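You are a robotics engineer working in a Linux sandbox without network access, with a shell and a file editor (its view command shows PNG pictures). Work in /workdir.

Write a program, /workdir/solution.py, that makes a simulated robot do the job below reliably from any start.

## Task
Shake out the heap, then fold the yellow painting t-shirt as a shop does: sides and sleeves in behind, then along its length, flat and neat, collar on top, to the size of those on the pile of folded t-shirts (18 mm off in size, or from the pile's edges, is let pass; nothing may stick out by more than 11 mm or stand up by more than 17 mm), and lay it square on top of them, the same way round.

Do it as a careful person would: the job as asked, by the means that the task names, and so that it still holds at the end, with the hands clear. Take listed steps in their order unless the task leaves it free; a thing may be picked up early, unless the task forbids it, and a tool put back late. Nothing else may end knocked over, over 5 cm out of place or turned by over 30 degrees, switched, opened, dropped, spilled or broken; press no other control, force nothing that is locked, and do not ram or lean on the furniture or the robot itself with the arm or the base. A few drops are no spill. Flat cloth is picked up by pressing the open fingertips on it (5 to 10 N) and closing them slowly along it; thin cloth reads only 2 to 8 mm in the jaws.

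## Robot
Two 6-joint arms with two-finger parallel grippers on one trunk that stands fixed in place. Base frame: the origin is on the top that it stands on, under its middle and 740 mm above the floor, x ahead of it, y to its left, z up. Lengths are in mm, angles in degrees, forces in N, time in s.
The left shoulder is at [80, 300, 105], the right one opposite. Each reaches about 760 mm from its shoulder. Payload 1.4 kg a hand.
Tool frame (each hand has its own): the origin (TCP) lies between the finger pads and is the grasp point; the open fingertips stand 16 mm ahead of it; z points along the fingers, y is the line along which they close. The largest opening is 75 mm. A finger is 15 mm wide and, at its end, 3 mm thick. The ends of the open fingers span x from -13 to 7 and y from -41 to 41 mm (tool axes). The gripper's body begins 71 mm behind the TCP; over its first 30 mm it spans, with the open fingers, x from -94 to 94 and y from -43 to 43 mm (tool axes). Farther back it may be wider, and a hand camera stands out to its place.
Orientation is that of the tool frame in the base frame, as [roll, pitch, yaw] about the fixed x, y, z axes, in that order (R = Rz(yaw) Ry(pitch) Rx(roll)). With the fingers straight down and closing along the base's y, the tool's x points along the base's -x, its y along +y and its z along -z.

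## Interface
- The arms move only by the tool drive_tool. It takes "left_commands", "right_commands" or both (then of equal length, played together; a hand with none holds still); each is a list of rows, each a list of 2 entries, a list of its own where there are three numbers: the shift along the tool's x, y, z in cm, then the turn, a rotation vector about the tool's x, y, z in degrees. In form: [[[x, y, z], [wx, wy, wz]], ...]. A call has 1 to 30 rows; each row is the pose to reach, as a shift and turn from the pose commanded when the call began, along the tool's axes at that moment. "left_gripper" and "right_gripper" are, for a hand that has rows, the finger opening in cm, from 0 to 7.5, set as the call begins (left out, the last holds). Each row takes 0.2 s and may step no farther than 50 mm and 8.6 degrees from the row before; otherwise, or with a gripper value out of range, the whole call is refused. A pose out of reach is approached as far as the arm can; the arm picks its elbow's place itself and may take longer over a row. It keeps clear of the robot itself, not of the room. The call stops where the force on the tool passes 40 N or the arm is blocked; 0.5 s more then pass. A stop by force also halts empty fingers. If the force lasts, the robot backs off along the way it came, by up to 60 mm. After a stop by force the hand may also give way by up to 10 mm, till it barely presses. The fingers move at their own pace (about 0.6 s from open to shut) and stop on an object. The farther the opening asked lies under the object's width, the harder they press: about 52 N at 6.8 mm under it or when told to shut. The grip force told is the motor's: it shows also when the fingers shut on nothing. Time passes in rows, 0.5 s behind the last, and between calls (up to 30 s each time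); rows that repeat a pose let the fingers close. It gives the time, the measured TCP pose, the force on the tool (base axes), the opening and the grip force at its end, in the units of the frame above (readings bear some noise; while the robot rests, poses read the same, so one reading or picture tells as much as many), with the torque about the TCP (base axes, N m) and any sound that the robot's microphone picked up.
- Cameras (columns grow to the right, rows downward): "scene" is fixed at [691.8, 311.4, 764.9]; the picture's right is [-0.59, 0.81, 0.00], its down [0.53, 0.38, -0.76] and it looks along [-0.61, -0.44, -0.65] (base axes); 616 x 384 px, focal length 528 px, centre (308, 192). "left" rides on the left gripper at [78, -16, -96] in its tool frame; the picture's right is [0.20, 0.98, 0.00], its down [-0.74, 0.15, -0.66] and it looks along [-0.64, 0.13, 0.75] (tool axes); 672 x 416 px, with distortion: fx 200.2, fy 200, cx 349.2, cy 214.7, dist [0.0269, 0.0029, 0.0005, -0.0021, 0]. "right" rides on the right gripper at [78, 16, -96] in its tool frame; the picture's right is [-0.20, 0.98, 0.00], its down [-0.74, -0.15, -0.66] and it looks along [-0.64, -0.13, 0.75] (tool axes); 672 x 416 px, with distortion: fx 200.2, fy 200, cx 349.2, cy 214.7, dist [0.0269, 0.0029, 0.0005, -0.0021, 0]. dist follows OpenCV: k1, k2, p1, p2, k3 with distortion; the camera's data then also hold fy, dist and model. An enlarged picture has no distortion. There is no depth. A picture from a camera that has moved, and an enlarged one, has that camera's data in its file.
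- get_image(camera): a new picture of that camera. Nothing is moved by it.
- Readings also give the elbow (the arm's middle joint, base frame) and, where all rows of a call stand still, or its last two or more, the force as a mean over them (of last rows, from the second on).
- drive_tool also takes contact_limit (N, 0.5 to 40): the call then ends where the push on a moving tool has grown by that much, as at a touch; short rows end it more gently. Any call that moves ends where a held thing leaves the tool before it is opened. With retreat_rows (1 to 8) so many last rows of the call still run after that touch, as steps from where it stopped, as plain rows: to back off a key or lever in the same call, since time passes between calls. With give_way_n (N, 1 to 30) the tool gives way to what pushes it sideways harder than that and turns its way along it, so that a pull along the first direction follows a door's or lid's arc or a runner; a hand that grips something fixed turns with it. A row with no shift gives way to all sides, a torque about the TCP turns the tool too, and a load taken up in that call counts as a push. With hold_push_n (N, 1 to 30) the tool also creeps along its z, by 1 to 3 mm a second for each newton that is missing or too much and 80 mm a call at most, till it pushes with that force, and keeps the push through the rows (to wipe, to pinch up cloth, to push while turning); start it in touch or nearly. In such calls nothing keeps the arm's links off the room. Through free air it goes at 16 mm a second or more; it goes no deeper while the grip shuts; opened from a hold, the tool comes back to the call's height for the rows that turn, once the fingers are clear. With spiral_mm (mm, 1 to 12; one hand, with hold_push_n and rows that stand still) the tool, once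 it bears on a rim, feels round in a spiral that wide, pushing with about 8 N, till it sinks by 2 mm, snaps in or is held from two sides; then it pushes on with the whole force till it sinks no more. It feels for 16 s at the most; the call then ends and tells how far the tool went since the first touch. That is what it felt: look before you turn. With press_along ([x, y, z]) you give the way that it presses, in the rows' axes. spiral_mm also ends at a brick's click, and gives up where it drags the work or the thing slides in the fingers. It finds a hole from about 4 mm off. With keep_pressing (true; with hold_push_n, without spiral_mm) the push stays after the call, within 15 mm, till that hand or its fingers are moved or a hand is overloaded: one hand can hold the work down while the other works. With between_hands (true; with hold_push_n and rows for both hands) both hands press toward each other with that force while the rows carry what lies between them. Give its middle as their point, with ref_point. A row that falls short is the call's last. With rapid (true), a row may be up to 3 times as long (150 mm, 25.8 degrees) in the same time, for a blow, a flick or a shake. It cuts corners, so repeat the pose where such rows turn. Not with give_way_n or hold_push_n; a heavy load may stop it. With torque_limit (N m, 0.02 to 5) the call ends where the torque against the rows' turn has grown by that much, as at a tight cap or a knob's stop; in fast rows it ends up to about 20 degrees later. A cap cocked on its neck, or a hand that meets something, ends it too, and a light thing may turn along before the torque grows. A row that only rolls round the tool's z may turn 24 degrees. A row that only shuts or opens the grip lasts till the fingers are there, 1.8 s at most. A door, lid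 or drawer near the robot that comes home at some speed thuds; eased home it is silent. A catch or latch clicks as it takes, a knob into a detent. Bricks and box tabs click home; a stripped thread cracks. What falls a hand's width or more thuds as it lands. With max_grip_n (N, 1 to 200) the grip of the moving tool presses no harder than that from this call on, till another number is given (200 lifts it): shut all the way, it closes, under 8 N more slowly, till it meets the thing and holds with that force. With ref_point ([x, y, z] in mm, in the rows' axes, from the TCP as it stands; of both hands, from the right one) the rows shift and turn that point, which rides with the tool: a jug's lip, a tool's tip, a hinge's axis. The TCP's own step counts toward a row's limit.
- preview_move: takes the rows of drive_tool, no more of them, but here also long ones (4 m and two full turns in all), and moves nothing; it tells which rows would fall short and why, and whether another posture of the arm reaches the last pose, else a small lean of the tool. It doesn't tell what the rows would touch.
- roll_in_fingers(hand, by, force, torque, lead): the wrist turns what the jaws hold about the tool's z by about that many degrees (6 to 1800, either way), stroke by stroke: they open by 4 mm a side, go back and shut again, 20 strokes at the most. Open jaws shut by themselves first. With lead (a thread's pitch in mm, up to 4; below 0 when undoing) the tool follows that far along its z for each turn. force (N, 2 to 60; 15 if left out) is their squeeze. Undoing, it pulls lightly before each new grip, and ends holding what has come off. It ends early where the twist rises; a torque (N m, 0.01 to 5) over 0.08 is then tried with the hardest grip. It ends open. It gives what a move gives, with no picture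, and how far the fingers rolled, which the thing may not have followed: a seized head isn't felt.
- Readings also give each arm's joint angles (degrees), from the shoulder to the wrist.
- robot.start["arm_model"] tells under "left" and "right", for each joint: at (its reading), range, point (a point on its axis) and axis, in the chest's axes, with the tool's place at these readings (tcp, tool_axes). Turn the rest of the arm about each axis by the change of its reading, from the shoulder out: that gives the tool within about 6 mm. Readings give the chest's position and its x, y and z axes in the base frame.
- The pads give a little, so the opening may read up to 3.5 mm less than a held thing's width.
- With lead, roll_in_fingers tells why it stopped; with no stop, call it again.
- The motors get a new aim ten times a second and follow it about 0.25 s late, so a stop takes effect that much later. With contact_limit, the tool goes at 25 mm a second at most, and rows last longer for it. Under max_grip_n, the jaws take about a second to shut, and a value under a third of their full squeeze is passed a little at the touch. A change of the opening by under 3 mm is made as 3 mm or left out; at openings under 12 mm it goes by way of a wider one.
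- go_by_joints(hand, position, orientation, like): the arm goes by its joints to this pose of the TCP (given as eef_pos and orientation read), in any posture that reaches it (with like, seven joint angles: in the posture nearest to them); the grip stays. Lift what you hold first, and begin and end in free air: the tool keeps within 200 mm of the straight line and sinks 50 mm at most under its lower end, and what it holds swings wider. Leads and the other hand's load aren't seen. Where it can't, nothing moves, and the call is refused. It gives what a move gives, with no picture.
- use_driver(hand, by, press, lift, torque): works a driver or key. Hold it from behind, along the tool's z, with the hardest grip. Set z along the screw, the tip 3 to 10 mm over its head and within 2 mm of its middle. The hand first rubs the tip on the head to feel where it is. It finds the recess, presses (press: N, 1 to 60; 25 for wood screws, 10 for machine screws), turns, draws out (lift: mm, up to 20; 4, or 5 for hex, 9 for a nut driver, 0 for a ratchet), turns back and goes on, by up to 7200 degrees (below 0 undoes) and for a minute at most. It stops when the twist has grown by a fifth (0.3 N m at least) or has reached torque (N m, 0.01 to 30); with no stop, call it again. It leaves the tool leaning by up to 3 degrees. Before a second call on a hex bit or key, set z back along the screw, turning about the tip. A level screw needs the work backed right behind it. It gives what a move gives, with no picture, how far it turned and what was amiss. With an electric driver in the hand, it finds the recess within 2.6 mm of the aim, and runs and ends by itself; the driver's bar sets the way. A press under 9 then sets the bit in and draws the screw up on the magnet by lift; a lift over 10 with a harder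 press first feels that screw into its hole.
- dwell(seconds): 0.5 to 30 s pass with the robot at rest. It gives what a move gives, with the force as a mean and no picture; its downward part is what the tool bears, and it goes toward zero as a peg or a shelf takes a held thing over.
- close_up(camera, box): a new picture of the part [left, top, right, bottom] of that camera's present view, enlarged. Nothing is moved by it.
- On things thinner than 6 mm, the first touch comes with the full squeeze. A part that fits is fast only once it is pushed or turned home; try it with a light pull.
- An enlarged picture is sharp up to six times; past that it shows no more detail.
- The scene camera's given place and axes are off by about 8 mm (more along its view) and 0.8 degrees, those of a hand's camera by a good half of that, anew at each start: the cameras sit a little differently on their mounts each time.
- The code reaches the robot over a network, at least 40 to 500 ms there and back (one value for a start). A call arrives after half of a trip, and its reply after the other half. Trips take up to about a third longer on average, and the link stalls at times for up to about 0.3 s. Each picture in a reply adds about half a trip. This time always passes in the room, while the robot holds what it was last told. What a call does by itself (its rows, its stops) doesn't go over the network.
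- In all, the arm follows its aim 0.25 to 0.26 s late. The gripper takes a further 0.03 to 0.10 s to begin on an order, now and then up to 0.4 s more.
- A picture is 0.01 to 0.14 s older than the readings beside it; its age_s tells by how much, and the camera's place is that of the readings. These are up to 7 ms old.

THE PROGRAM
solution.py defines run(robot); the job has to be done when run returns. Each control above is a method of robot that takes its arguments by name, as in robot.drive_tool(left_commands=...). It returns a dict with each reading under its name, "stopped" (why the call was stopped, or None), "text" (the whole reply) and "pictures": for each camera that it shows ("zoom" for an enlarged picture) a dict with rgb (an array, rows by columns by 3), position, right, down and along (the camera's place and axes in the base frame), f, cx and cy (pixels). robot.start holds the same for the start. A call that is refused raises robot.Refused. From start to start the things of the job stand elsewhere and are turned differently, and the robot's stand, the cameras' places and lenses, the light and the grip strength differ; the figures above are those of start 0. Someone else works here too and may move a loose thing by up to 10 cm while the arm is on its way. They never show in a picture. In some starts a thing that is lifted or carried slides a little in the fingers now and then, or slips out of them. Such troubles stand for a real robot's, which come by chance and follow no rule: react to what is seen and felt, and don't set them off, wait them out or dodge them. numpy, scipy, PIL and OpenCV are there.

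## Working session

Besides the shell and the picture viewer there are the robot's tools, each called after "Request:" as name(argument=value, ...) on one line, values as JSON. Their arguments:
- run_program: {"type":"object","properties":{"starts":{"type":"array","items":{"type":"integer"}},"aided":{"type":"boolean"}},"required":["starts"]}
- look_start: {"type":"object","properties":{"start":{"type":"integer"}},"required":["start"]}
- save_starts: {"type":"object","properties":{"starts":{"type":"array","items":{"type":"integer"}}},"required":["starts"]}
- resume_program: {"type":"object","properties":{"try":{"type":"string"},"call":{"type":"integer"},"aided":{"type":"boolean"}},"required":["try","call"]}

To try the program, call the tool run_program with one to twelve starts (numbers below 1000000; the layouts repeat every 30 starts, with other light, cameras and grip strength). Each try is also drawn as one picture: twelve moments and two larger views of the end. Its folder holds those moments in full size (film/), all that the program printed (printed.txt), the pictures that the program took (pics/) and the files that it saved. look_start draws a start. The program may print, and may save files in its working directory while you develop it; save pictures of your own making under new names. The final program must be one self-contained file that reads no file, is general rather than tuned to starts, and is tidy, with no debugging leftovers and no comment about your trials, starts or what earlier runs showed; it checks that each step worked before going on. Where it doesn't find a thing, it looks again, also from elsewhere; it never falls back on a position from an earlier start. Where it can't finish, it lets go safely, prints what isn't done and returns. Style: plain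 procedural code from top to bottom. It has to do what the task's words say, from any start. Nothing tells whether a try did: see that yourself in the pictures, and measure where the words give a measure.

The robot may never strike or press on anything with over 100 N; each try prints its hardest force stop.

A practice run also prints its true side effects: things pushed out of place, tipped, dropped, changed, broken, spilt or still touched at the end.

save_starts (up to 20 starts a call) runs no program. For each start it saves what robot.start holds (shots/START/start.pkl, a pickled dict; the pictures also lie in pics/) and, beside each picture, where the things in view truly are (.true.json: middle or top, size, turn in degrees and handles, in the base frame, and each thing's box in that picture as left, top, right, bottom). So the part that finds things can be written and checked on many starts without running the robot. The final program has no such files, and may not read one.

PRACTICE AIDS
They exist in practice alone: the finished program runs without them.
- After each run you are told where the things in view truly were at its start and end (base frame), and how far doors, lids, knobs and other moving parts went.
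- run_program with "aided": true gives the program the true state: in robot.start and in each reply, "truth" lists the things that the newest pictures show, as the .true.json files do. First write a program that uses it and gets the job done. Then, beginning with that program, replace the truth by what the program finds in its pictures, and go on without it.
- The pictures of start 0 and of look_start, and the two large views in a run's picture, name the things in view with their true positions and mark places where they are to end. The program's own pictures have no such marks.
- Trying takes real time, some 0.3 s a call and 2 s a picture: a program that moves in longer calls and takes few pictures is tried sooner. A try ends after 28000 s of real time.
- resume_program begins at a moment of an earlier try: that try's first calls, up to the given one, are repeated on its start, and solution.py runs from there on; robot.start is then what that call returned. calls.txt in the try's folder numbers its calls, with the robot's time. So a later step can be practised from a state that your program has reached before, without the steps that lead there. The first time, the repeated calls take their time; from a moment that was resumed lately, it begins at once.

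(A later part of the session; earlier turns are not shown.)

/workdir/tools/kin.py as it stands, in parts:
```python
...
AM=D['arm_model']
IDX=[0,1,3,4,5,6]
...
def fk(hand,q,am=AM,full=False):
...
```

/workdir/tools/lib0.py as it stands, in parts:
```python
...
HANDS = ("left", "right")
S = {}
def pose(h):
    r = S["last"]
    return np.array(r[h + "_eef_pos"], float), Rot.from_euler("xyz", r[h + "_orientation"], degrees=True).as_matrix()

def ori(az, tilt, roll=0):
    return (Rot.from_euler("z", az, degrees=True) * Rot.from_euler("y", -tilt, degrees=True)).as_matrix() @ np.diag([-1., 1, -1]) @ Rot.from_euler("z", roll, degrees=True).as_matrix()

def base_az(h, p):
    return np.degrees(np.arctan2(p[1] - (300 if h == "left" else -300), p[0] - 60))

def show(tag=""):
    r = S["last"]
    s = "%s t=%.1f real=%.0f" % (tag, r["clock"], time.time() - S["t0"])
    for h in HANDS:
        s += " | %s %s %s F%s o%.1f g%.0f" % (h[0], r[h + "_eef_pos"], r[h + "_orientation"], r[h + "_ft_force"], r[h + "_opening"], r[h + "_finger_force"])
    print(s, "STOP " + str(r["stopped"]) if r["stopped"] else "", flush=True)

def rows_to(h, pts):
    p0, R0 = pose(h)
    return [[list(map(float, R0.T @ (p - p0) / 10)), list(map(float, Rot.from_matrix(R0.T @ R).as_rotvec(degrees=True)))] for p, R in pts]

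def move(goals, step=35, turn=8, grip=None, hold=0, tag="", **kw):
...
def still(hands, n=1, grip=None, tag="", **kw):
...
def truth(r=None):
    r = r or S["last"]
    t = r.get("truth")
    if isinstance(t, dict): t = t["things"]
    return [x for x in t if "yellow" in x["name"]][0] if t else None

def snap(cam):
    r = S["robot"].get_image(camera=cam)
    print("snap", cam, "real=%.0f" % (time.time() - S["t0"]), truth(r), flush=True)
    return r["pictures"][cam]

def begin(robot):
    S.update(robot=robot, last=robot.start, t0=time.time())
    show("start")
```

View /workdir/runs/004_start20/film.png

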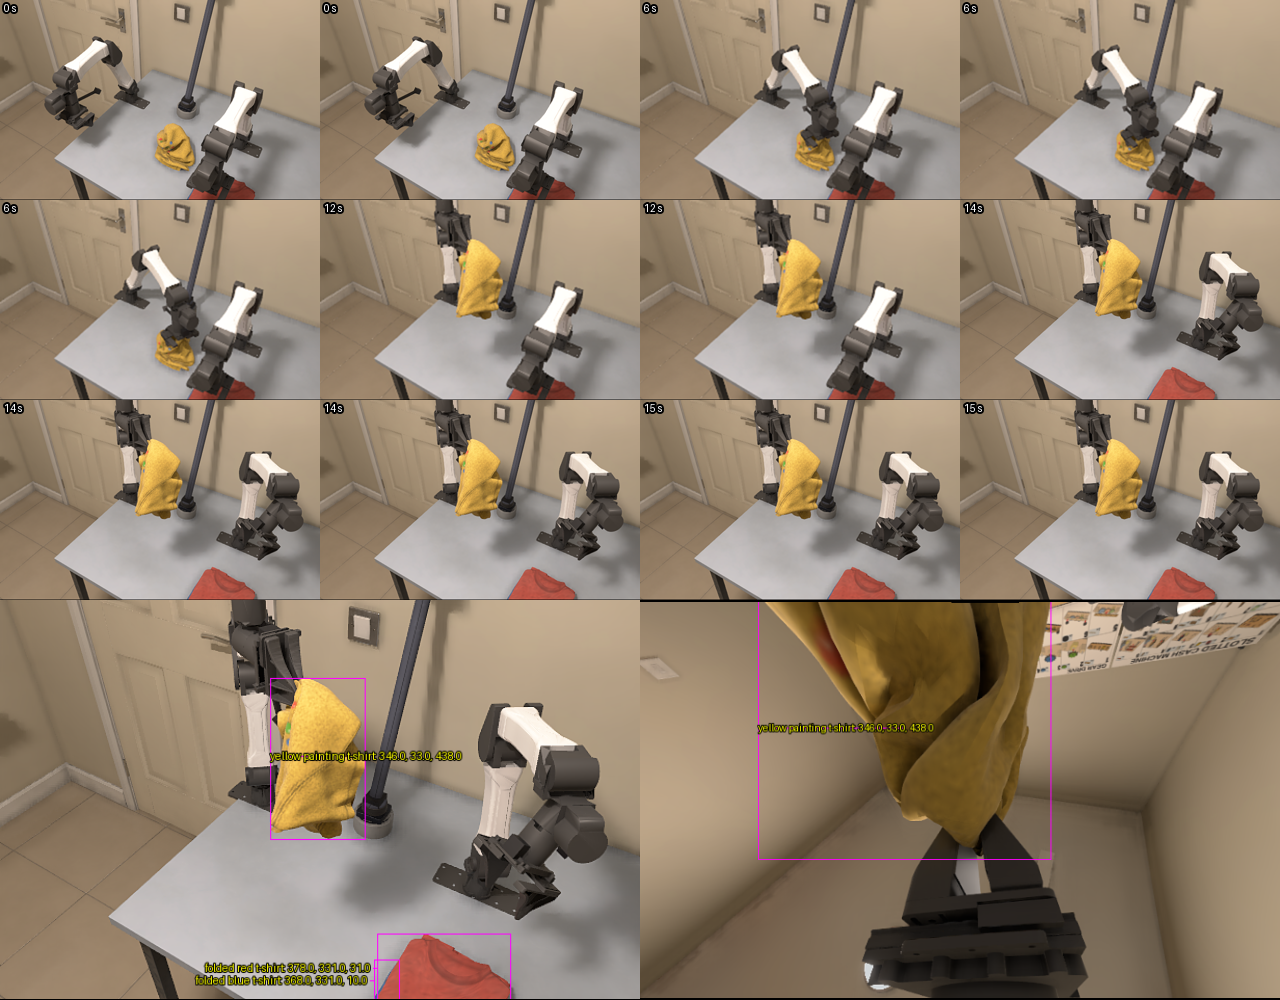

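```bash
cd /workdir; cat >> tools/lib0.py <<'E'

def path(paths, grip=None, tag="", **kw):
    args = {}
    for h, pts in paths.items():
        args[h + "_commands"] = rows_to(h, pts)
        if grip is not None:
            args[h + "_gripper"] = grip / 10
    S["last"] = S["robot"].drive_tool(**args, **kw)
    show(tag)
    return S["last"]

def shake(hands, d, n=3):
    paths = {}
    for h in hands:
        p, R = pose(h)
        paths[h] = [(p + np.array(d) * k, R) for k in [1, 0] * n + [0]]
    path(paths, rapid=True, tag="shake")

def tilt_for(h, p):
    r = np.hypot(p[0] - 60, p[1] - (300 if h == "left" else -300))
    return float(np.clip(np.interp(p[2], [100, 200, 300, 400, 500, 600, 700], [5, 25, 45, 68, 88, 110, 128]) + max(0, r - 400) * .1, 0, 130))

def auto(h, p, tilt=None, roll=0):
    p = np.array(p, float)
    return p, ori(base_az(h, p), tilt_for(h, p) if tilt is None else tilt, roll)

def tr():
    t = truth()
    print("   T", t["own_corners"], t["neck"], t["lies_open"], t["top_z"], flush=True)
    return np.array(t["own_corners"])
E
cat tools/lib0.py - > solution.py <<'E'

def air_grasp(h, i):
    c = tr()[i]
    p, R = auto(h, c + [0, 0, 15], tilt=max(70, tilt_for(h, c)))
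    move({h: (p - 90 * R[:, 2], R)}, grip=75, tag="pre", step=45)
    c = tr()[i]
    p, R = auto(h, c + [0, 0, 15], tilt=max(70, tilt_for(h, c)))
    snap(h)
    move({h: (p + 10 * R[:, 2], R)}, tag="in")
    still([h], 1, grip=0, tag="shut")

def run(robot):
    begin(robot)
    c = np.array(truth()["centre"])
    h = "right"
    az = base_az(h, c)
    move({h: (np.array([c[0], c[1], 190]), ori(az, 20))}, tag="over", step=48)
    move({h: (np.array([c[0], c[1], 85]), ori(az, 10))}, tag="down")
    still([h], 1, grip=0, tag="shut")
    move({h: auto(h, [330, -20, 540])}, tag="up", step=45)
    tr()
    shake([h], [0, 0, -120])
    C = tr()
    snap("scene")
    i = 2 + int(np.argmin(C[2:, 2]))
    air_grasp("left", i)
    still([h], 1, grip=75, tag="open")
    move({h: auto(h, [280, -250, 380], 80)}, tag="away", step=45)
    move({"left": auto("left", [330, 0, 660])}, tag="up", step=45)
    tr()
    shake(["left"], [0, 0, -120])
    snap("scene"); snap("right")
    air_grasp("right", 5 - i)
    move({"left": auto("left", [380, 150, 560]), "right": auto("right", [380, -300, 560])}, tag="spread")
    tr()
    snap("scene")
E
```

```text
(no output)
```

Request:
run_program(starts=[20,17], aided=true)

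```text
start 20: the program ran to its end; ended at 39 s after 22 calls; force stops 0; side effects: paint shirt is still touched; picture: runs/005_start20/film.png
truly, at the start (base frame, mm): yellow painting t-shirt middle [245.0, 61.0, 35.0], its own corners (two of the hem, then the upper outer ends) [[250.0, 142.0, 2.0], [268.0, 66.0, 1.0], [147.0, 44.0, 1.0], [318.0, 122.0, 3.0]], the middle of its top edge [192.0, -30.0, 2.0], 17% lying open; folded red t-shirt middle [378.0, 331.0, 31.0], turned 86.0 degrees; folded blue t-shirt middle [368.0, 331.0, 10.0], turned 84.0 degrees
truly, at the end (base frame, mm): yellow painting t-shirt middle [306.0, 234.0, 388.0], its own corners (two of the hem, then the upper outer ends) [[366.0, 270.0, 326.0], [252.0, 226.0, 145.0], [322.0, 206.0, 163.0], [327.0, 171.0, 626.0]], the middle of its top edge [350.0, 271.0, 404.0], 10% lying open
eal=182 {'name': 'yellow painting t-shirt', 'centre': [292.0, 88.0, 458.0], 'corners': [[359.0, 130.0, 425.0], [242.0, 185.0, 336.0], [232.0, 51.0, 239.0], [346.0, 28.0, 311.0]], 'top_z': 725.0, 'own_corners': [[358.0, 114.0, 389.0], [240.0, 87.0, 209.0], [307.0, 34.0, 240.0], [284.0, 33.0, 708.0]], 'lies_open': 0.1, 'neck': [338.0, 131.0, 481.0]}
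snap right real=185 {'name': 'yellow painting t-shirt', 'centre': [293.0, 87.0, 458.0], 'corners': [[361.0, 130.0, 425.0], [241.0, 182.0, 335.0], [233.0, 49.0, 238.0], [351.0, 27.0, 312.0]], 'top_z': 725.0, 'own_corners': [[359.0, 113.0, 389.0], [238.0, 86.0, 209.0], [314.0, 33.0, 240.0], [284.0, 33.0, 708.0]], 'lies_open': 0.11, 'neck': [339.0, 130.0, 481.0]}
   T [[358.0, 113.0, 389.0], [241.0, 91.0, 209.0], [310.0, 32.0, 240.0], [284.0, 33.0, 708.0]] [339.0, 130.0, 481.0] 0.11 725.0
pre t=30.8 real=200 | l [334.0, -6.1, 661.4] [-0.3, 59.2, -48.3] F[-0.7, 0.0, 1.3] o15.0 g40 | r [245.4, -24.1, 666.9] [0.2, 52.2, 56.0] F[0.5, -1.8, -2.5] o74.3 g0 
   T [[359.0, 113.0, 389.0], [241.0, 88.0, 208.0], [312.0, 33.0, 239.0], [284.0, 33.0, 708.0]] [339.0, 130.0, 480.0] 0.11 724.0
snap right real=202 {'name': 'yellow painting t-shirt', 'centre': [294.0, 88.0, 458.0], 'corners': [[361.0, 129.0, 425.0], [228.0, 174.0, 321.0], [234.0, 51.0, 238.0], [354.0, 30.0, 321.0]], 'top_z': 724.0, 'own_corners': [[359.0, 113.0, 389.0], [241.0, 88.0, 208.0], [312.0, 33.0, 239.0], [284.0, 33.0, 708.0]], 'lies_open': 0.11, 'neck': [339.0, 130.0, 480.0]}
in t=32.4 real=211 | l [335.2, 1.4, 668.5] [-3.9, 57.6, -50.1] F[1.9, 2.3, -1.1] o13.8 g34 | r [269.3, 21.9, 717.9] [-0.5, 50.4, 57.2] F[-3.0, -3.3, -0.8] o74.3 g0 
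shut t=35.4 real=227 | l [337.5, -7.4, 656.2] [-1.6, 60.3, -49.0] F[0.7, -1.2, -1.3] o13.8 g34 | r [273.2, 23.5, 714.3] [-0.2, 51.2, 57.1] F[-0.6, 0.2, -0.4] o0.0 g40 
spread t=38.3 real=243 | l [377.4, 157.0, 563.5] [0.0, 77.4, -25.2] F[1.0, -0.2, -1.8] o13.1 g32 | r [376.9, -302.4, 559.8] [-2.7, 79.0, -3.5] F[0.6, 0.7, 3.4] o0.0 g40 
   T [[364.0, 281.0, 327.0], [250.0, 227.0, 144.0], [325.0, 220.0, 163.0], [327.0, 171.0, 626.0]] [349.0, 276.0, 405.0] 0.11 655.0
snap scene real=245 {'name': 'yellow painting t-shirt', 'centre': [306.0, 238.0, 389.0], 'corners': [[370.0, 276.0, 454.0], [228.0, 313.0, 269.0], [254.0, 192.0, 172.0], [360.0, 183.0, 242.0]], 'top_z': 655.0, 'own_corners': [[365.0, 276.0, 327.0], [253.0, 230.0, 145.0], [324.0, 215.0, 163.0], [327.0, 171.0, 626.0]], 'lies_open': 0.1, 'neck': [350.0, 274.0, 405.0]}

start 17: the program ran to its end; ended at 42 s after 22 calls; force stops 0; side effects: paint shirt is still touched; picture: runs/005_start17/film.png
truly, at the start (base frame, mm): yellow painting t-shirt middle [225.0, 79.0, 35.0], its own corners (two of the hem, then the upper outer ends) [[220.0, -2.0, 2.0], [202.0, 74.0, 1.0], [323.0, 96.0, 1.0], [152.0, 18.0, 3.0]], the middle of its top edge [278.0, 170.0, 2.0], 17% lying open; folded red t-shirt middle [357.0, 429.0, 31.0], turned 94.0 degrees; folded blue t-shirt middle [345.0, 421.0, 10.0], turned 92.0 degrees
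truly, at the end (base frame, mm): yellow painting t-shirt middle [346.0, 200.0, 500.0], its own corners (two of the hem, then the upper outer ends) [[411.0, 133.0, 345.0], [282.0, 238.0, 225.0], [374.0, 154.0, 438.0], [386.0, 117.0, 562.0]], the middle of its top edge [370.0, 147.0, 621.0], 9% lying open
e real=219 {'name': 'yellow painting t-shirt', 'centre': [308.0, 69.0, 571.0], 'corners': [[398.0, -2.0, 418.0], [297.0, 148.0, 589.0], [252.0, 127.0, 587.0], [281.0, -17.0, 663.0]], 'top_z': 717.0, 'own_corners': [[329.0, -20.0, 432.0], [281.0, 128.0, 282.0], [326.0, 9.0, 523.0], [315.0, -21.0, 657.0]], 'lies_open': 0.09, 'neck': [301.0, 27.0, 703.0]}
snap right real=221 {'name': 'yellow painting t-shirt', 'centre': [308.0, 69.0, 571.0], 'corners': [[398.0, -4.0, 419.0], [303.0, 144.0, 596.0], [255.0, 135.0, 592.0], [282.0, -15.0, 661.0]], 'top_z': 717.0, 'own_corners': [[330.0, -22.0, 432.0], [280.0, 127.0, 283.0], [326.0, 8.0, 523.0], [315.0, -20.0, 656.0]], 'lies_open': 0.09, 'neck': [301.0, 27.0, 703.0]}
   T [[329.0, -26.0, 433.0], [278.0, 128.0, 282.0], [325.0, 6.0, 523.0], [315.0, -19.0, 656.0]] [301.0, 27.0, 703.0] 0.1 717.0
pre t=36.1 real=231 | l [325.7, 3.6, 655.0] [-0.4, 59.2, -48.4] F[-0.3, 1.0, -3.3] o1.4 g13 | r [262.0, -60.0, 531.3] [-0.5, 86.4, 48.6] F[1.2, -1.1, -3.0] o74.6 g0 
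   T [[329.0, -23.0, 433.0], [279.0, 129.0, 283.0], [325.0, 8.0, 523.0], [315.0, -20.0, 657.0]] [300.0, 27.0, 703.0] 0.1 717.0
snap right real=233 {'name': 'yellow painting t-shirt', 'centre': [308.0, 69.0, 571.0], 'corners': [[398.0, -4.0, 419.0], [296.0, 148.0, 589.0], [251.0, 128.0, 587.0], [281.0, -16.0, 662.0]], 'top_z': 717.0, 'own_corners': [[329.0, -23.0, 433.0], [279.0, 129.0, 283.0], [326.0, 8.0, 523.0], [315.0, -20.0, 657.0]], 'lies_open': 0.1, 'neck': [300.0, 27.0, 703.0]}
in t=37.7 real=241 | l [341.4, 24.6, 658.2] [15.0, 57.9, -25.3] F[7.2, 15.1, -3.1] o1.4 g13 | r [324.4, 8.0, 528.8] [-58.1, 89.4, -7.6] F[-10.5, -14.0, -3.9] o74.5 g0 
shut t=38.9 real=249 | l [327.3, 6.7, 658.7] [0.5, 58.6, -46.5] F[1.1, 0.1, 0.6] o1.4 g13 | r [332.1, 15.3, 537.7] [6.3, 86.9, 56.4] F[0.3, 1.4, 5.2] o0.0 g40 
spread t=41.5 real=267 | l [385.4, 141.6, 559.5] [-1.4, 79.4, -27.6] F[1.1, -1.9, 3.2] o1.4 g13 | r [374.2, -302.0, 561.0] [0.3, 78.2, -0.2] F[-1.0, -1.0, -4.2] o0.0 g40 
   T [[417.0, 148.0, 342.0], [284.0, 245.0, 226.0], [374.0, 156.0, 438.0], [386.0, 117.0, 562.0]] [370.0, 147.0, 621.0] 0.1 651.0
snap scene real=269 {'name': 'yellow painting t-shirt', 'centre': [347.0, 202.0, 500.0], 'corners': [[439.0, 203.0, 332.0], [324.0, 281.0, 270.0], [273.0, 224.0, 377.0], [376.0, 106.0, 563.0]], 'top_z': 651.0, 'own_corners': [[415.0, 141.0, 343.0], [284.0, 244.0, 225.0], [374.0, 156.0, 438.0], [386.0, 117.0, 562.0]], 'lies_open': 0.09, 'neck': [370.0, 147.0, 621.0]}
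```

```bash
cd /workdir; ls runs; for d in runs/00[56]*; do echo $d; cut -c1-260 $d/printed.txt | sed 's/{.name.*//'; ls -la --time-style=full-iso $d/*.* ; done
```

```text
002_start1
004_start20
005_start17
005_start20
runs/005_start17
start t=0.0 real=0 | l [399.0, 298.0, 123.0] [-179.9, 0.2, -179.9] F[-0.8, -0.4, -0.5] o75.0 g0 | r [399.2, -299.2, 130.7] [-179.7, 0.3, 179.7] F[-0.3, -0.1, 0.3] o75.0 g0 
over t=2.4 real=2 | l [399.0, 298.1, 123.0] [-179.9, 0.2, -179.8] F[0.9, -0.8, -0.4] o75.0 g0 | r [225.9, 78.9, 189.2] [179.8, 20.5, -113.6] F[-2.1, -6.0, -3.9] o75.0 g0 
down t=3.6 real=6 | l [399.0, 298.0, 123.0] [-179.9, 0.2, -179.9] F[0.8, 0.4, 0.0] o75.0 g0 | r [224.8, 79.0, 86.8] [-179.9, 9.7, -113.4] F[2.4, 4.1, 1.9] o75.0 g0 
shut t=9.3 real=42 | l [399.0, 298.0, 123.0] [-179.9, 0.2, -179.9] F[0.7, 0.0, -0.2] o75.0 g0 | r [225.3, 78.8, 86.3] [-179.9, 9.6, -113.5] F[0.1, 0.0, 0.7] o7.0 g12 
up t=12.3 real=64 | l [399.0, 298.0, 123.0] [-179.9, 0.2, -179.9] F[0.7, 0.0, 0.2] o75.0 g0 | r [329.1, -18.8, 535.9] [-3.9, 84.4, 42.1] F[-1.9, 0.0, -5.3] o6.8 g11 
   T [[405.0, -15.0, 367.0], [376.0, 37.0, 425.0], [419.0, 30.0, 321.0], [361.0, -57.0, 234.0]] [312.0, 68.0, 289.0] 0.1 580.0
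shake t=14.5 real=81 | l [399.0, 298.0, 123.1] [-179.9, 0.2, -179.9] F[-0.1, -0.6, -0.5] o75.0 g0 | r [328.8, -17.2, 536.5] [-2.8, 84.2, 43.5] F[-0.3, -1.4, -3.8] o6.7 g11 
   T [[388.0, -22.0, 357.0], [387.0, 37.0, 426.0], [405.0, 40.0, 310.0], [327.0, -60.0, 221.0]] [311.0, 27.0, 281.0] 0.09 580.0
snap scene real=84 
   T [[388.0, -22.0, 357.0], [387.0, 37.0, 426.0], [405.0, 40.0, 310.0], [327.0, -60.0, 221.0]] [311.0, 27.0, 281.0] 0.09 580.0
pre t=17.6 real=101 | l [272.3, 9.0, 263.9] [-179.0, 70.0, 127.6] F[0.0, 0.9, -0.4] o75.0 g0 | r [328.7, -17.2, 536.7] [-2.8, 84.2, 43.5] F[0.6, -1.3, -2.1] o6.7 g12 
   T [[384.0, -27.0, 357.0], [385.0, 31.0, 424.0], [403.0, 18.0, 309.0], [332.0, -77.0, 226.0]] [304.0, 3.0, 283.0] 0.09 580.0
snap left real=104 
in t=19.2 real=114 | l [340.5, -85.4, 241.7] [178.7, 70.0, 124.7] F[-2.7, 1.8, -0.1] o75.0 g0 | r [328.8, -17.3, 536.7] [-2.8, 84.2, 43.5] F[-0.4, -1.9, -2.6] o6.7 g11 
shut t=24.8 real=151 | l [341.0, -85.2, 240.9] [178.9, 70.1, 124.7] F[0.0, -0.1, 0.5] o1.4 g14 | r [328.8, -17.3, 536.7] [-2.8, 84.2, 43.5] F[-1.0, -0.5, -1.4] o6.7 g11 
open t=26.2 real=166 | l [340.6, -85.0, 240.2] [179.0, 69.9, 124.8] F[0.5, -0.3, -0.3] o1.4 g13 | r [329.1, -18.0, 539.7] [-2.7, 83.5, 43.6] F[-0.4, 0.6, 1.6] o74.6 g0 
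away t=28.5 real=179 | l [340.6, -84.9, 240.0] [179.0, 69.9, 124.8] F[0.4, -0.1, 0.0] o1.4 g14 | r [281.8, -250.2, 378.7] [177.9, 80.1, -169.6] F[1.3, 1.9, 0.5] o74.6 g0 
up t=31.1 real=198 | l [334.9, -0.4, 660.4] [-0.4, 59.3, -48.2] F[-1.7, 1.2, -5.6] o1.4 g13 | r [281.9, -250.2, 378.7] [177.8, 80.1, -169.8] F[-0.5, 0.9, 0.5] o74.6 g0 
   T [[306.0, -52.0, 465.0], [343.0, 98.0, 291.0], [332.0, -15.0, 535.0], [325.0, -25.0, 662.0]] [306.0, 20.0, 709.0] 0.11 723.0
shake t=33.9 real=217 | l [325.9, 3.4, 654.7] [-0.4, 59.3, -48.4] F[-1.8, 2.0, -2.9] o1.4 g13 | r [281.8, -250.0, 378.7] [177.7, 80.1, -169.8] F[0.4, 0.6, 0.0] o74.6 g0 
snap scene real=219 
snap right real=221 
   T [[329.0, -26.0, 433.0], [278.0, 128.0, 282.0], [325.0, 6.0, 523.0], [315.0, -19.0, 656.0]] [301.0, 27.0, 703.0] 0.1 717.0
pre t=36.1 real=231 | l [325.7, 3.6, 655.0] [-0.4, 59.2, -48.4] F[-0.3, 1.0, -3.3] o1.4 g13 | r [262.0, -60.0, 531.3] [-0.5, 86.4, 48.6] F[1.2, -1.1, -3.0] o74.6 g0 
   T [[329.0, -23.0, 433.0], [279.0, 129.0, 283.0], [325.0, 8.0, 523.0], [315.0, -20.0, 657.0]] [300.0, 27.0, 703.0] 0.1 717.0
snap right real=233 
in t=37.7 real=241 | l [341.4, 24.6, 658.2] [15.0, 57.9, -25.3] F[7.2, 15.1, -3.1] o1.4 g13 | r [324.4, 8.0, 528.8] [-58.1, 89.4, -7.6] F[-10.5, -14.0, -3.9] o74.5 g0 
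shut t=38.9 real=249 | l [327.3, 6.7, 658.7] [0.5, 58.6, -46.5] F[1.1, 0.1, 0.6] o1.4 g13 | r [332.1, 15.3, 537.7] [6.3, 86.9, 56.4] F[0.3, 1.4, 5.2] o0.0 g40 
spread t=41.5 real=267 | l [385.4, 141.6, 559.5] [-1.4, 79.4, -27.6] F[1.1, -1.9, 3.2] o1.4 g13 | r [374.2, -302.0, 561.0] [0.3, 78.2, -0.2] F[-1.0, -1.0, -4.2] o0.0 g40 
   T [[417.0, 148.0, 342.0], [284.0, 245.0, 226.0], [374.0, 156.0, 438.0], [386.0, 117.0, 562.0]] [370.0, 147.0, 621.0] 0.1 651.0
snap scene real=269 
-rw-r--r-- 1 agent agent     444 1970-01-01 00:00:00.000000000 +0000 runs/005_start17/calls.txt
-rw-r--r-- 1 agent agent 1326800 1970-01-01 00:00:00.000000000 +0000 runs/005_start17/film.png
-rw-r--r-- 1 agent agent    6068 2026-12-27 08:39:01.420926591 +0000 runs/005_start17/printed.txt
-rw-r--r-- 1 agent agent    4933 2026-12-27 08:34:31.313568854 +0000 runs/005_start17/solution.py
runs/005_start20
start t=0.0 real=0 | l [398.0, 297.9, 131.3] [-179.8, -0.1, -179.8] F[-0.1, -0.6, 0.4] o75.0 g0 | r [398.0, -298.1, 130.9] [179.9, 0.0, 179.9] F[0.3, 0.2, -0.6] o75.0 g0 
over t=2.4 real=2 | l [397.9, 297.8, 131.4] [-179.8, -0.1, -179.8] F[0.7, -0.7, -0.5] o75.0 g0 | r [243.6, 59.1, 191.3] [179.9, 20.5, -117.5] F[-2.2, -4.9, -3.7] o75.0 g0 
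down t=3.9 real=7 | l [397.9, 297.9, 131.4] [-179.8, -0.1, -179.8] F[0.8, -0.6, 0.3] o75.0 g0 | r [245.1, 62.1, 84.1] [-179.8, 9.5, -116.8] F[-0.8, -0.9, 0.7] o75.0 g0 
shut t=6.7 real=27 | l [397.9, 297.8, 131.4] [-179.8, -0.1, -179.8] F[0.4, 0.2, 0.0] o75.0 g0 | r [244.7, 62.9, 83.0] [-179.8, 9.6, -116.7] F[0.3, -0.2, 0.4] o4.8 g52 
up t=9.8 real=49 | l [397.9, 297.8, 131.4] [-179.8, -0.1, -179.8] F[-0.6, -0.7, 0.8] o75.0 g0 | r [329.1, -20.7, 535.4] [-1.8, 84.3, 44.6] F[0.2, -0.4, 0.7] o4.6 g51 
   T [[344.0, 69.0, 396.0], [382.0, 44.0, 461.0], [350.0, 6.0, 274.0], [347.0, 95.0, 359.0]] [414.0, 14.0, 345.0] 0.12 579.0
shake t=12.1 real=64 | l [397.9, 297.9, 131.4] [-179.8, -0.1, -179.8] F[-0.3, -0.3, 0.1] o75.0 g0 | r [328.3, -26.0, 537.2] [-2.2, 84.1, 44.1] F[-2.2, -0.5, -5.8] o4.8 g52 
   T [[321.0, 46.0, 385.0], [368.0, 29.0, 447.0], [347.0, -8.0, 266.0], [325.0, 72.0, 344.0]] [383.0, -6.0, 336.0] 0.1 581.0
snap scene real=67 
   T [[321.0, 46.0, 385.0], [368.0, 29.0, 447.0], [347.0, -8.0, 266.0], [325.0, 72.0, 344.0]] [383.0, -6.0, 336.0] 0.1 581.0
pre t=15.2 real=84 | l [287.8, 52.2, 310.2] [-178.9, 70.0, 133.9] F[0.8, 0.1, 1.1] o75.0 g0 | r [328.2, -26.1, 538.0] [-2.3, 84.0, 44.1] F[-0.1, 0.0, -2.0] o4.8 g52 
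   T [[325.0, 44.0, 385.0], [370.0, 28.0, 448.0], [333.0, -10.0, 267.0], [329.0, 69.0, 344.0]] [386.0, -10.0, 338.0] 0.1 581.0
snap left real=86 
in t=16.8 real=95 | l [340.7, -14.2, 279.0] [179.3, 70.0, 131.2] F[-2.4, 1.9, -2.0] o75.0 g0 | r [328.2, -26.1, 538.0] [-2.2, 84.0, 44.1] F[-0.8, -0.6, -2.8] o4.8 g52 
shut t=19.3 real=119 | l [340.7, -15.0, 279.0] [179.0, 70.0, 130.6] F[0.0, -0.2, 1.1] o16.3 g48 | r [328.2, -26.1, 538.0] [-2.2, 84.0, 44.1] F[-0.6, -0.4, -1.4] o4.8 g52 
open t=20.6 real=135 | l [340.2, -15.0, 278.4] [179.0, 69.8, 130.5] F[0.8, -0.9, 0.0] o16.3 g47 | r [328.9, -27.3, 540.4] [1.3, 83.5, 47.3] F[-0.8, 1.6, 2.3] o74.3 g0 
away t=22.7 real=147 | l [340.2, -15.0, 278.4] [179.0, 69.8, 130.5] F[-0.8, 0.4, -0.2] o16.3 g48 | r [285.0, -244.9, 380.7] [178.7, 80.3, -169.0] F[-0.5, 0.8, 2.5] o74.3 g0 
up t=25.1 real=163 | l [331.6, -2.3, 659.9] [-0.9, 59.3, -49.0] F[-0.6, 2.4, -5.6] o15.6 g44 | r [285.0, -244.8, 380.6] [178.8, 80.3, -168.8] F[0.9, 0.1, 2.1] o74.3 g0 
   T [[332.0, 153.0, 386.0], [286.0, 33.0, 216.0], [353.0, 63.0, 241.0], [284.0, 37.0, 705.0]] [342.0, 144.0, 486.0] 0.12 724.0
shake t=27.9 real=180 | l [333.5, -6.0, 661.9] [-0.3, 59.1, -48.3] F[-1.2, 2.2, -4.2] o15.4 g43 | r [284.6, -244.4, 379.9] [178.5, 80.3, -168.9] F[-0.5, 0.0, 1.6] o74.3 g0 
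snap scene real=182 
snap right real=185 
   T [[358.0, 113.0, 389.0], [241.0, 91.0, 209.0], [310.0, 32.0, 240.0], [284.0, 33.0, 708.0]] [339.0, 130.0, 481.0] 0.11 725.0
pre t=30.8 real=200 | l [334.0, -6.1, 661.4] [-0.3, 59.2, -48.3] F[-0.7, 0.0, 1.3] o15.0 g40 | r [245.4, -24.1, 666.9] [0.2, 52.2, 56.0] F[0.5, -1.8, -2.5] o74.3 g0 
   T [[359.0, 113.0, 389.0], [241.0, 88.0, 208.0], [312.0, 33.0, 239.0], [284.0, 33.0, 708.0]] [339.0, 130.0, 480.0] 0.11 724.0
snap right real=202 
in t=32.4 real=211 | l [335.2, 1.4, 668.5] [-3.9, 57.6, -50.1] F[1.9, 2.3, -1.1] o13.8 g34 | r [269.3, 21.9, 717.9] [-0.5, 50.4, 57.2] F[-3.0, -3.3, -0.8] o74.3 g0 
shut t=35.4 real=227 | l [337.5, -7.4, 656.2] [-1.6, 60.3, -49.0] F[0.7, -1.2, -1.3] o13.8 g34 | r [273.2, 23.5, 714.3] [-0.2, 51.2, 57.1] F[-0.6, 0.2, -0.4] o0.0 g40 
spread t=38.3 real=243 | l [377.4, 157.0, 563.5] [0.0, 77.4, -25.2] F[1.0, -0.2, -1.8] o13.1 g32 | r [376.9, -302.4, 559.8] [-2.7, 79.0, -3.5] F[0.6, 0.7, 3.4] o0.0 g40 
   T [[364.0, 281.0, 327.0], [250.0, 227.0, 144.0], [325.0, 220.0, 163.0], [327.0, 171.0, 626.0]] [349.0, 276.0, 405.0] 0.11 655.0
snap scene real=245 
-rw-r--r-- 1 agent agent     443 1970-01-01 00:00:00.000000000 +0000 runs/005_start20/calls.txt
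-rw-r--r-- 1 agent agent 1204221 1970-01-01 00:00:00.000000000 +0000 runs/005_start20/film.png
-rw-r--r-- 1 agent agent    6067 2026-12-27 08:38:38.088925607 +0000 runs/005_start20/printed.txt
-rw-r--r-- 1 agent agent    4933 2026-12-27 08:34:32.080005502 +0000 runs/005_start20/solution.py
```

```bash
cd /workdir; cat > tools/mont.py <<'E'
import sys,cv2,numpy as np,os
out,cols,w=sys.argv[1],int(sys.argv[2]),int(sys.argv[3])
ims=[]
for f in sys.argv[4:]:
    im=cv2.imread(f)
    if im is None: continue
    im=cv2.resize(im,(w,int(im.shape[0]*w/im.shape[1])),interpolation=cv2.INTER_AREA)
    p=f.split('/');lab=([x for x in p if 'start' in x] or [''])[0].split('start')[-1]+' '+p[-1][:-4]
    cv2.putText(im,lab,(3,13),0,.45,(0,0,0),3);cv2.putText(im,lab,(3,13),0,.45,(255,255,255),1)
    ims.append(im)
H=max(i.shape[0] for i in ims)
ims=[np.pad(i,((0,H-i.shape[0]),(0,0),(0,0))) for i in ims]
while len(ims)%cols: ims.append(ims[0]*0)
cv2.imwrite(out,np.vstack([np.hstack(ims[i:i+cols]) for i in range(0,len(ims),cols)]))
E
python3 tools/mont.py view/a.png 3 480 runs/005_start20/pics/0[0-9][1-9]_*.png runs/005_start20/pics/0[1-9]0_*.png runs/005_start17/pics/0[0-9][1-9]_*.png runs/005_start17/pics/0[1-9]0_*.png
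```

```text
(no output)
```

View /workdir/view/a.png

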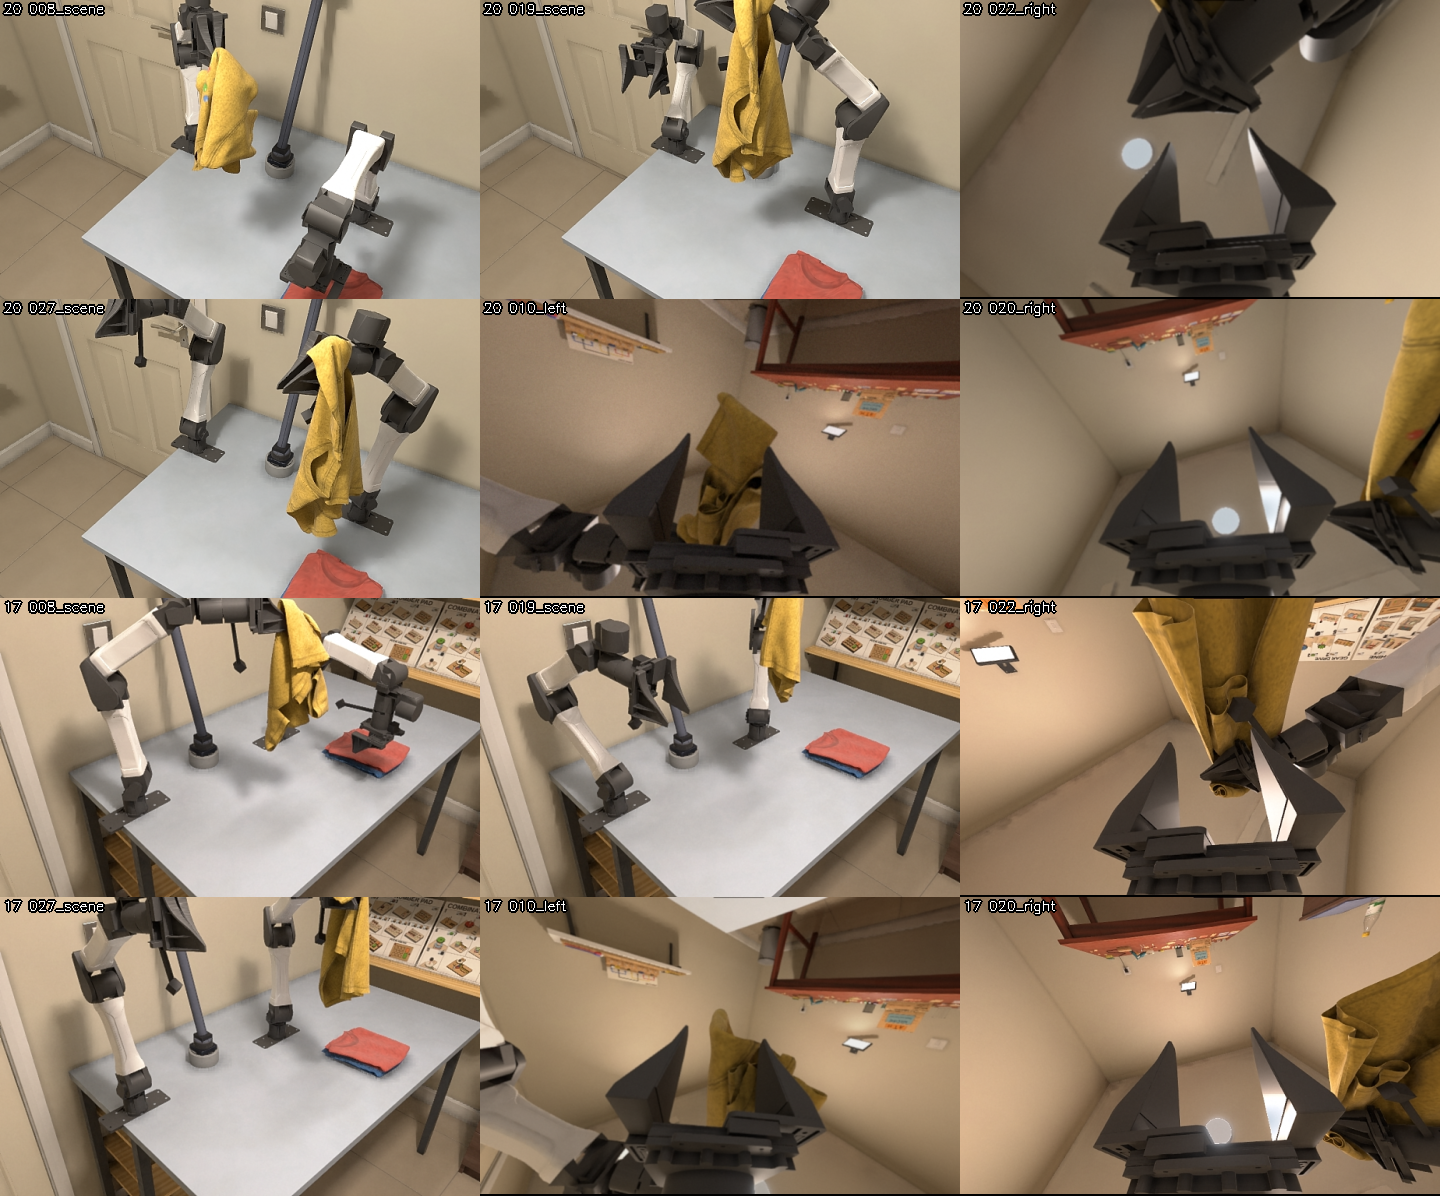

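```bash
cd /workdir; cat > tools/views.py <<'E'
import sys;sys.path.insert(0,'/workdir/tools')
from kin import *
import cv2
from scipy.optimize import differential_evolution
CAM={'left':(np.array([78,-16,-96.]),np.array([[0.20,0.98,0],[-0.74,0.15,-0.66],[-0.64,0.13,0.75]])),
     'right':(np.array([78,16,-96.]),np.array([[-0.20,0.98,0],[-0.74,-0.15,-0.66],[-0.64,-0.13,0.75]]))}
M={}
for h in CAM:
    ims=np.array([pickle.load(open(f'/workdir/shots/{s}/start.pkl','rb'))['pictures'][h]['rgb'] for s in range(30)])
    m=(ims.max(3)<95).mean(0)>.7
    m[:170]=False
    n,l,st,_=cv2.connectedComponentsWithStats(m.astype('u1'));m=l==1+np.argmax(st[1:,4])
    M[h]=m
def vis(h,q,pts,mask=None):
    P,T=fk(h,q);c=P+T@CAM[h][0];A=CAM[h][1]@T.T
    d=(pts-c)@A.T;z=np.maximum(d[:,2],1e-3)
    r2=(d[:,0]**2+d[:,1]**2)/z**2;k=1+.0269*r2+.0029*r2**2
    u=349+200*k*d[:,0]/z;v=215+200*k*d[:,1]/z
    ok=(u>8)&(u<664)&(v>8)&(v<408)
    ok[ok]&=~mask[v[ok].astype(int),u[ok].astype(int)]
    rng=np.linalg.norm(pts-c,axis=1)
    res=np.sqrt(z**3/ (200**2*c[2])) if c[2]>1 else z*0+99
    return ok,res,c,P,T,c[2]/rng
if __name__=='__main__':
  X,Y=np.meshgrid(np.linspace(60,550,15),np.linspace(-380,240,17));pts=np.c_[X.ravel(),Y.ravel(),0*X.ravel()]
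  for h in CAM:
    m=np.zeros((416,672),'u1');cv2.fillPoly(m,[np.array([(290,175),(305,330),(385,330),(395,180),(410,185),(525,300),(520,370),(480,416),(200,416),(140,320),(150,295)])],1);m=m>0
    b=[(AM[h]['range'][i][0]+5,AM[h]['range'][i][1]-5) for i in IDX];b[0]=(-100,100);b[1]=(-40,100)
    for seed in range(3):
        def cost(q):
            ok,res,c,P,T,el=vis(h,q,pts,m)
            if c[2]<50: return 10
            return -np.mean(ok*el**2)+max(0,200-P[2])*.01+max(0,150-P[0])*.01+.05*np.mean(np.minimum(res,5))
        r=differential_evolution(cost,b,seed=seed,maxiter=60,popsize=12,polish=False)
        ok,res,c,P,T,el=vis(h,r.x,pts,m)
        print(h,r.x.round(),round(r.fun,3),'vis',ok.mean().round(2),'res',res[ok].mean().round(2),'cam',c.round(),'tcp',P.round(),'rpy',Rot.from_matrix(T).as_euler('xyz',degrees=True).round(),'z',T[:,2].round(2),'x',T[:,0].round(2))
E
python3 tools/views.py
```

```text
left [ 29.  10.  52.  81.  64. 110.] -0.56 vis 0.85 res 2.27 cam [308.  17. 496.] tcp [348.  17. 378.] rpy [-149.  -32. -116.] z [ 0.27 -0.64 -0.72] x [-0.38 -0.76  0.53]
left [ 34.  11.  42.  83.  69. 113.] -0.555 vis 0.83 res 2.36 cam [279.   4. 529.] tcp [332.   0. 416.] rpy [-141.  -31. -121.] z [ 0.34 -0.66 -0.67] x [-0.44 -0.74  0.51]
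left [ 28.  14.  44.  83.  67. 111.] -0.56 vis 0.84 res 2.19 cam [320.  15. 506.] tcp [367.  18. 390.] rpy [-146.  -31. -116.] z [ 0.33 -0.62 -0.71] x [-0.37 -0.78  0.51]
right [ 8.  1. 62. 82. 57. 95.] -0.539 vis 0.8 res 2.08 cam [ 311. -124.  496.] tcp [ 365. -128.  384.] rpy [141. -29. 115.] z [ 0.41  0.61 -0.68] x [-0.37  0.79  0.48]
right [  79.  -10.   78.   83.  124. -113.] -0.589 vis 0.89 res 2.15 cam [241. -92. 470.] tcp [240. -45. 355.] rpy [-160.  -40.   -5.] z [ 0.63  0.28 -0.72] x [ 0.77 -0.06  0.64]
right [14.  1. 64. 82. 62. 98.] -0.54 vis 0.8 res 2.1 cam [310. -96. 480.] tcp [ 358. -106.  366.] rpy [146. -28. 113.] z [ 0.36  0.57 -0.73] x [-0.34  0.81  0.47]
```

```bash
cd /workdir; python3 - <<'E'
s=open('tools/lib0.py').read()
a=s.index('def show');b=s.index('def rows_to')
s=s[:a]+'''def log(*a):
    with open("log.txt", "a") as f:
        print(*a, file=f)

def show(tag=""):
    r = S["last"]
    s = "%s t=%.1f/%.0f" % (tag, r["clock"], time.time() - S["t0"])
    for h in HANDS:
        p, R = pose(h)
        if np.abs(p - S.get("p" + h, 0)).max() > .8 or abs(r[h + "_opening"] - S.get("o" + h, 0)) > .8:
            s += " | %s %s tilt%.0f F%s o%.1f g%.0f" % (h[0], p.round().astype(int), np.degrees(np.arccos(-R[2, 2])), np.round(r[h + "_ft_force"]).astype(int), r[h + "_opening"], r[h + "_finger_force"])
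        S["p" + h], S["o" + h] = p, r[h + "_opening"]
    log(s, "STOP " + str(r["stopped"]) if r["stopped"] else "")
    extra = [l for l in r["text"].splitlines() if not l.startswith(("left", "right", "clock", "chest"))]
    if extra: log("     ", " ".join(extra)[:300])

'''+s[b:]
s=s.replace('print("snap", cam, "real=%.0f" % (time.time() - S["t0"]), truth(r), flush=True)','pass').replace('print("   T", t["own_corners"], t["neck"], t["lies_open"], t["top_z"], flush=True)','log("   T", np.int32(t["own_corners"]).tolist(), np.int32(t["neck"]).tolist(), t["lies_open"], t["top_z"])')
s+='''
def start_no():
    import os
    return int(os.getcwd().split("start")[-1].split("_")[0])

VIEW = {"left": (np.array([348., 17, 378]), Rot.from_euler("xyz", [-149, -32, -116], degrees=True).as_matrix()),
        "right": (np.array([240., -45, 355]), Rot.from_euler("xyz", [-160, -40, -5], degrees=True).as_matrix())}
PARK = {"left": auto("left", [250, 480, 230], 35), "right": auto("right", [250, -480, 230], 35)}

def jaw(h, p, tilt, jaw_deg):
    az = base_az(h, p)
    roll = (az + 90 - jaw_deg + 90) % 180 - 90
    return np.array(p, float), ori(az, tilt, roll)
'''
open('tools/lib0.py','w').write(s)
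E
cat tools/lib0.py - > solution.py <<'E'

def run(robot):
    begin(robot)
    v = start_no()
    C = tr()
    c = np.array(truth()["centre"])
    a, b = sorted([C[2], C[3]], key=lambda p: p[1])
    g = {}
    for h, p in (("right", a), ("left", b)):
        d = (c - p)[:2]; d /= np.linalg.norm(d)
        g[h] = (p[:2] + 8 * d, np.degrees(np.arctan2(d[1], d[0])))
    for h in HANDS:
        q, ang = g[h]
        move({h: jaw(h, [*q, 170], 15, ang + 90)}, step=48, grip=45, tag="over")
        move({h: jaw(h, [*q, 26], 0, ang + 90)}, tag="down")
        still([h], 4, hold_push_n=7, tag="press")
        if v % 2: still([h], 6, grip=0, hold_push_n=7, tag="shut")
        else: still([h], 1, grip=0, tag="shut")
        tr()
        p = pose(h)[0]
        move({h: (p + [0, 30 if h == "left" else -30, 30], pose(h)[1])}, tag="lift")
        if h == "left": move({h: auto(h, [330, 190, 100], 10)}, tag="aside")
    move({"left": auto("left", [330, 120, 300]), "right": auto("right", [280, -200, 300])}, tag="up")
    move({"left": auto("left", [330, 150, 540]), "right": auto("right", [330, -290, 540])}, tag="up")
    tr(); snap("scene")
    shake(HANDS, [100, 0, -60])
    tr(); snap("scene")
    move({"left": auto("left", [220, 170, 480]), "right": auto("right", [220, -310, 480])}, tag="back")
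    tr()
    move({"left": auto("left", [260, 170, 330]), "right": auto("right", [260, -310, 330])}, tag="lay")
    move({"left": auto("left", [530, 170, 30], 20), "right": auto("right", [530, -310, 30], 20)}, tag="lay")
    tr(); snap("scene")
    still(HANDS, 1, grip=50, tag="open")
    move({"left": auto("left", [530, 190, 150], 40), "right": auto("right", [530, -330, 150], 40)}, tag="off")
    move({"left": VIEW["left"], "right": PARK["right"]}, step=48, grip=75, tag="view")
    tr(); snap("left"); robot.close_up(camera="left", box=[168, 0, 504, 208])
    move({"left": PARK["left"], "right": VIEW["right"]}, step=48, tag="view")
    snap("right"); snap("scene")
E
```

```text
(no output)
```

Request:
run_program(starts=[20,17,11,18], aided=true)

```text
start 20: the program ran to its end; ended at 45 s after 28 calls; force stops 0; side effects: paint shirt on the floor; picture: runs/006_start20/film.png
truly, at the start (base frame, mm): yellow painting t-shirt middle [245.0, 61.0, 35.0], its own corners (two of the hem, then the upper outer ends) [[250.0, 142.0, 2.0], [268.0, 66.0, 1.0], [147.0, 44.0, 1.0], [318.0, 122.0, 3.0]], the middle of its top edge [192.0, -30.0, 2.0], 17% lying open; folded red t-shirt middle [378.0, 331.0, 31.0], turned 86.0 degrees; folded blue t-shirt middle [368.0, 331.0, 10.0], turned 84.0 degrees
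truly, at the end (base frame, mm): folded red t-shirt middle [378.0, 331.0, 31.0], turned 86.0 degrees; folded blue t-shirt middle [368.0, 331.0, 10.0], turned 84.0 degrees

start 17: the program ran to its end; ended at 47 s after 28 calls; force stops 0; side effects: none; picture: runs/006_start17/film.png
truly, at the start (base frame, mm): yellow painting t-shirt middle [225.0, 79.0, 35.0], its own corners (two of the hem, then the upper outer ends) [[220.0, -2.0, 2.0], [202.0, 74.0, 1.0], [323.0, 96.0, 1.0], [152.0, 18.0, 3.0]], the middle of its top edge [278.0, 170.0, 2.0], 17% lying open; folded red t-shirt middle [357.0, 429.0, 31.0], turned 94.0 degrees; folded blue t-shirt middle [345.0, 421.0, 10.0], turned 92.0 degrees
truly, at the end (base frame, mm): yellow painting t-shirt middle [488.0, -99.0, 0.0], its own corners (two of the hem, then the upper outer ends) [[296.0, -258.0, 2.0], [321.0, 68.0, 3.0], [566.0, 134.0, -50.0], [538.0, -281.0, 3.0]], the middle of its top edge [433.0, -69.0, 6.0], 56% lying open; folded red t-shirt middle [357.0, 429.0, 31.0], turned 94.0 degrees; folded blue t-shirt middle [345.0, 421.0, 10.0], turned 92.0 degrees

start 11: the program ran to its end; ended at 56 s after 28 calls; force stops 0; side effects: none; picture: runs/006_start11/film.png
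truly, at the start (base frame, mm): yellow painting t-shirt middle [225.0, 79.0, 35.0], its own corners (two of the hem, then the upper outer ends) [[220.0, -2.0, 2.0], [202.0, 74.0, 1.0], [323.0, 96.0, 1.0], [152.0, 18.0, 3.0]], the middle of its top edge [278.0, 170.0, 2.0], 17% lying open; folded red t-shirt middle [336.0, 338.0, 31.0], turned 88.0 degrees; folded blue t-shirt middle [327.0, 337.0, 10.0], turned 86.0 degrees
truly, at the end (base frame, mm): yellow painting t-shirt middle [468.0, -158.0, 0.0], its own corners (two of the hem, then the upper outer ends) [[241.0, -259.0, 2.0], [334.0, 59.0, 2.0], [559.0, 46.0, -71.0], [477.0, -340.0, 5.0]], the middle of its top edge [426.0, -129.0, 6.0], 58% lying open; folded red t-shirt middle [336.0, 338.0, 31.0], turned 88.0 degrees

start 18: the program ran to its end; ended at 51 s after 28 calls; force stops 0; side effects: none; picture: runs/006_start18/film.png
truly, at the start (base frame, mm): yellow painting t-shirt middle [245.0, 61.0, 35.0], its own corners (two of the hem, then the upper outer ends) [[250.0, 142.0, 2.0], [268.0, 66.0, 1.0], [147.0, 44.0, 1.0], [318.0, 122.0, 3.0]], the middle of its top edge [192.0, -30.0, 2.0], 17% lying open; folded red t-shirt middle [343.0, 411.0, 31.0], turned 83.0 degrees; folded blue t-shirt middle [334.0, 415.0, 10.0], turned 80.0 degrees
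truly, at the end (base frame, mm): yellow painting t-shirt middle [369.0, -295.0, 16.0], its own corners (two of the hem, then the upper outer ends) [[217.0, -218.0, 14.0], [344.0, -377.0, -22.0], [560.0, -310.0, -11.0], [286.0, -184.0, 4.0]], the middle of its top edge [417.0, -374.0, -7.0], 28% lying open
```

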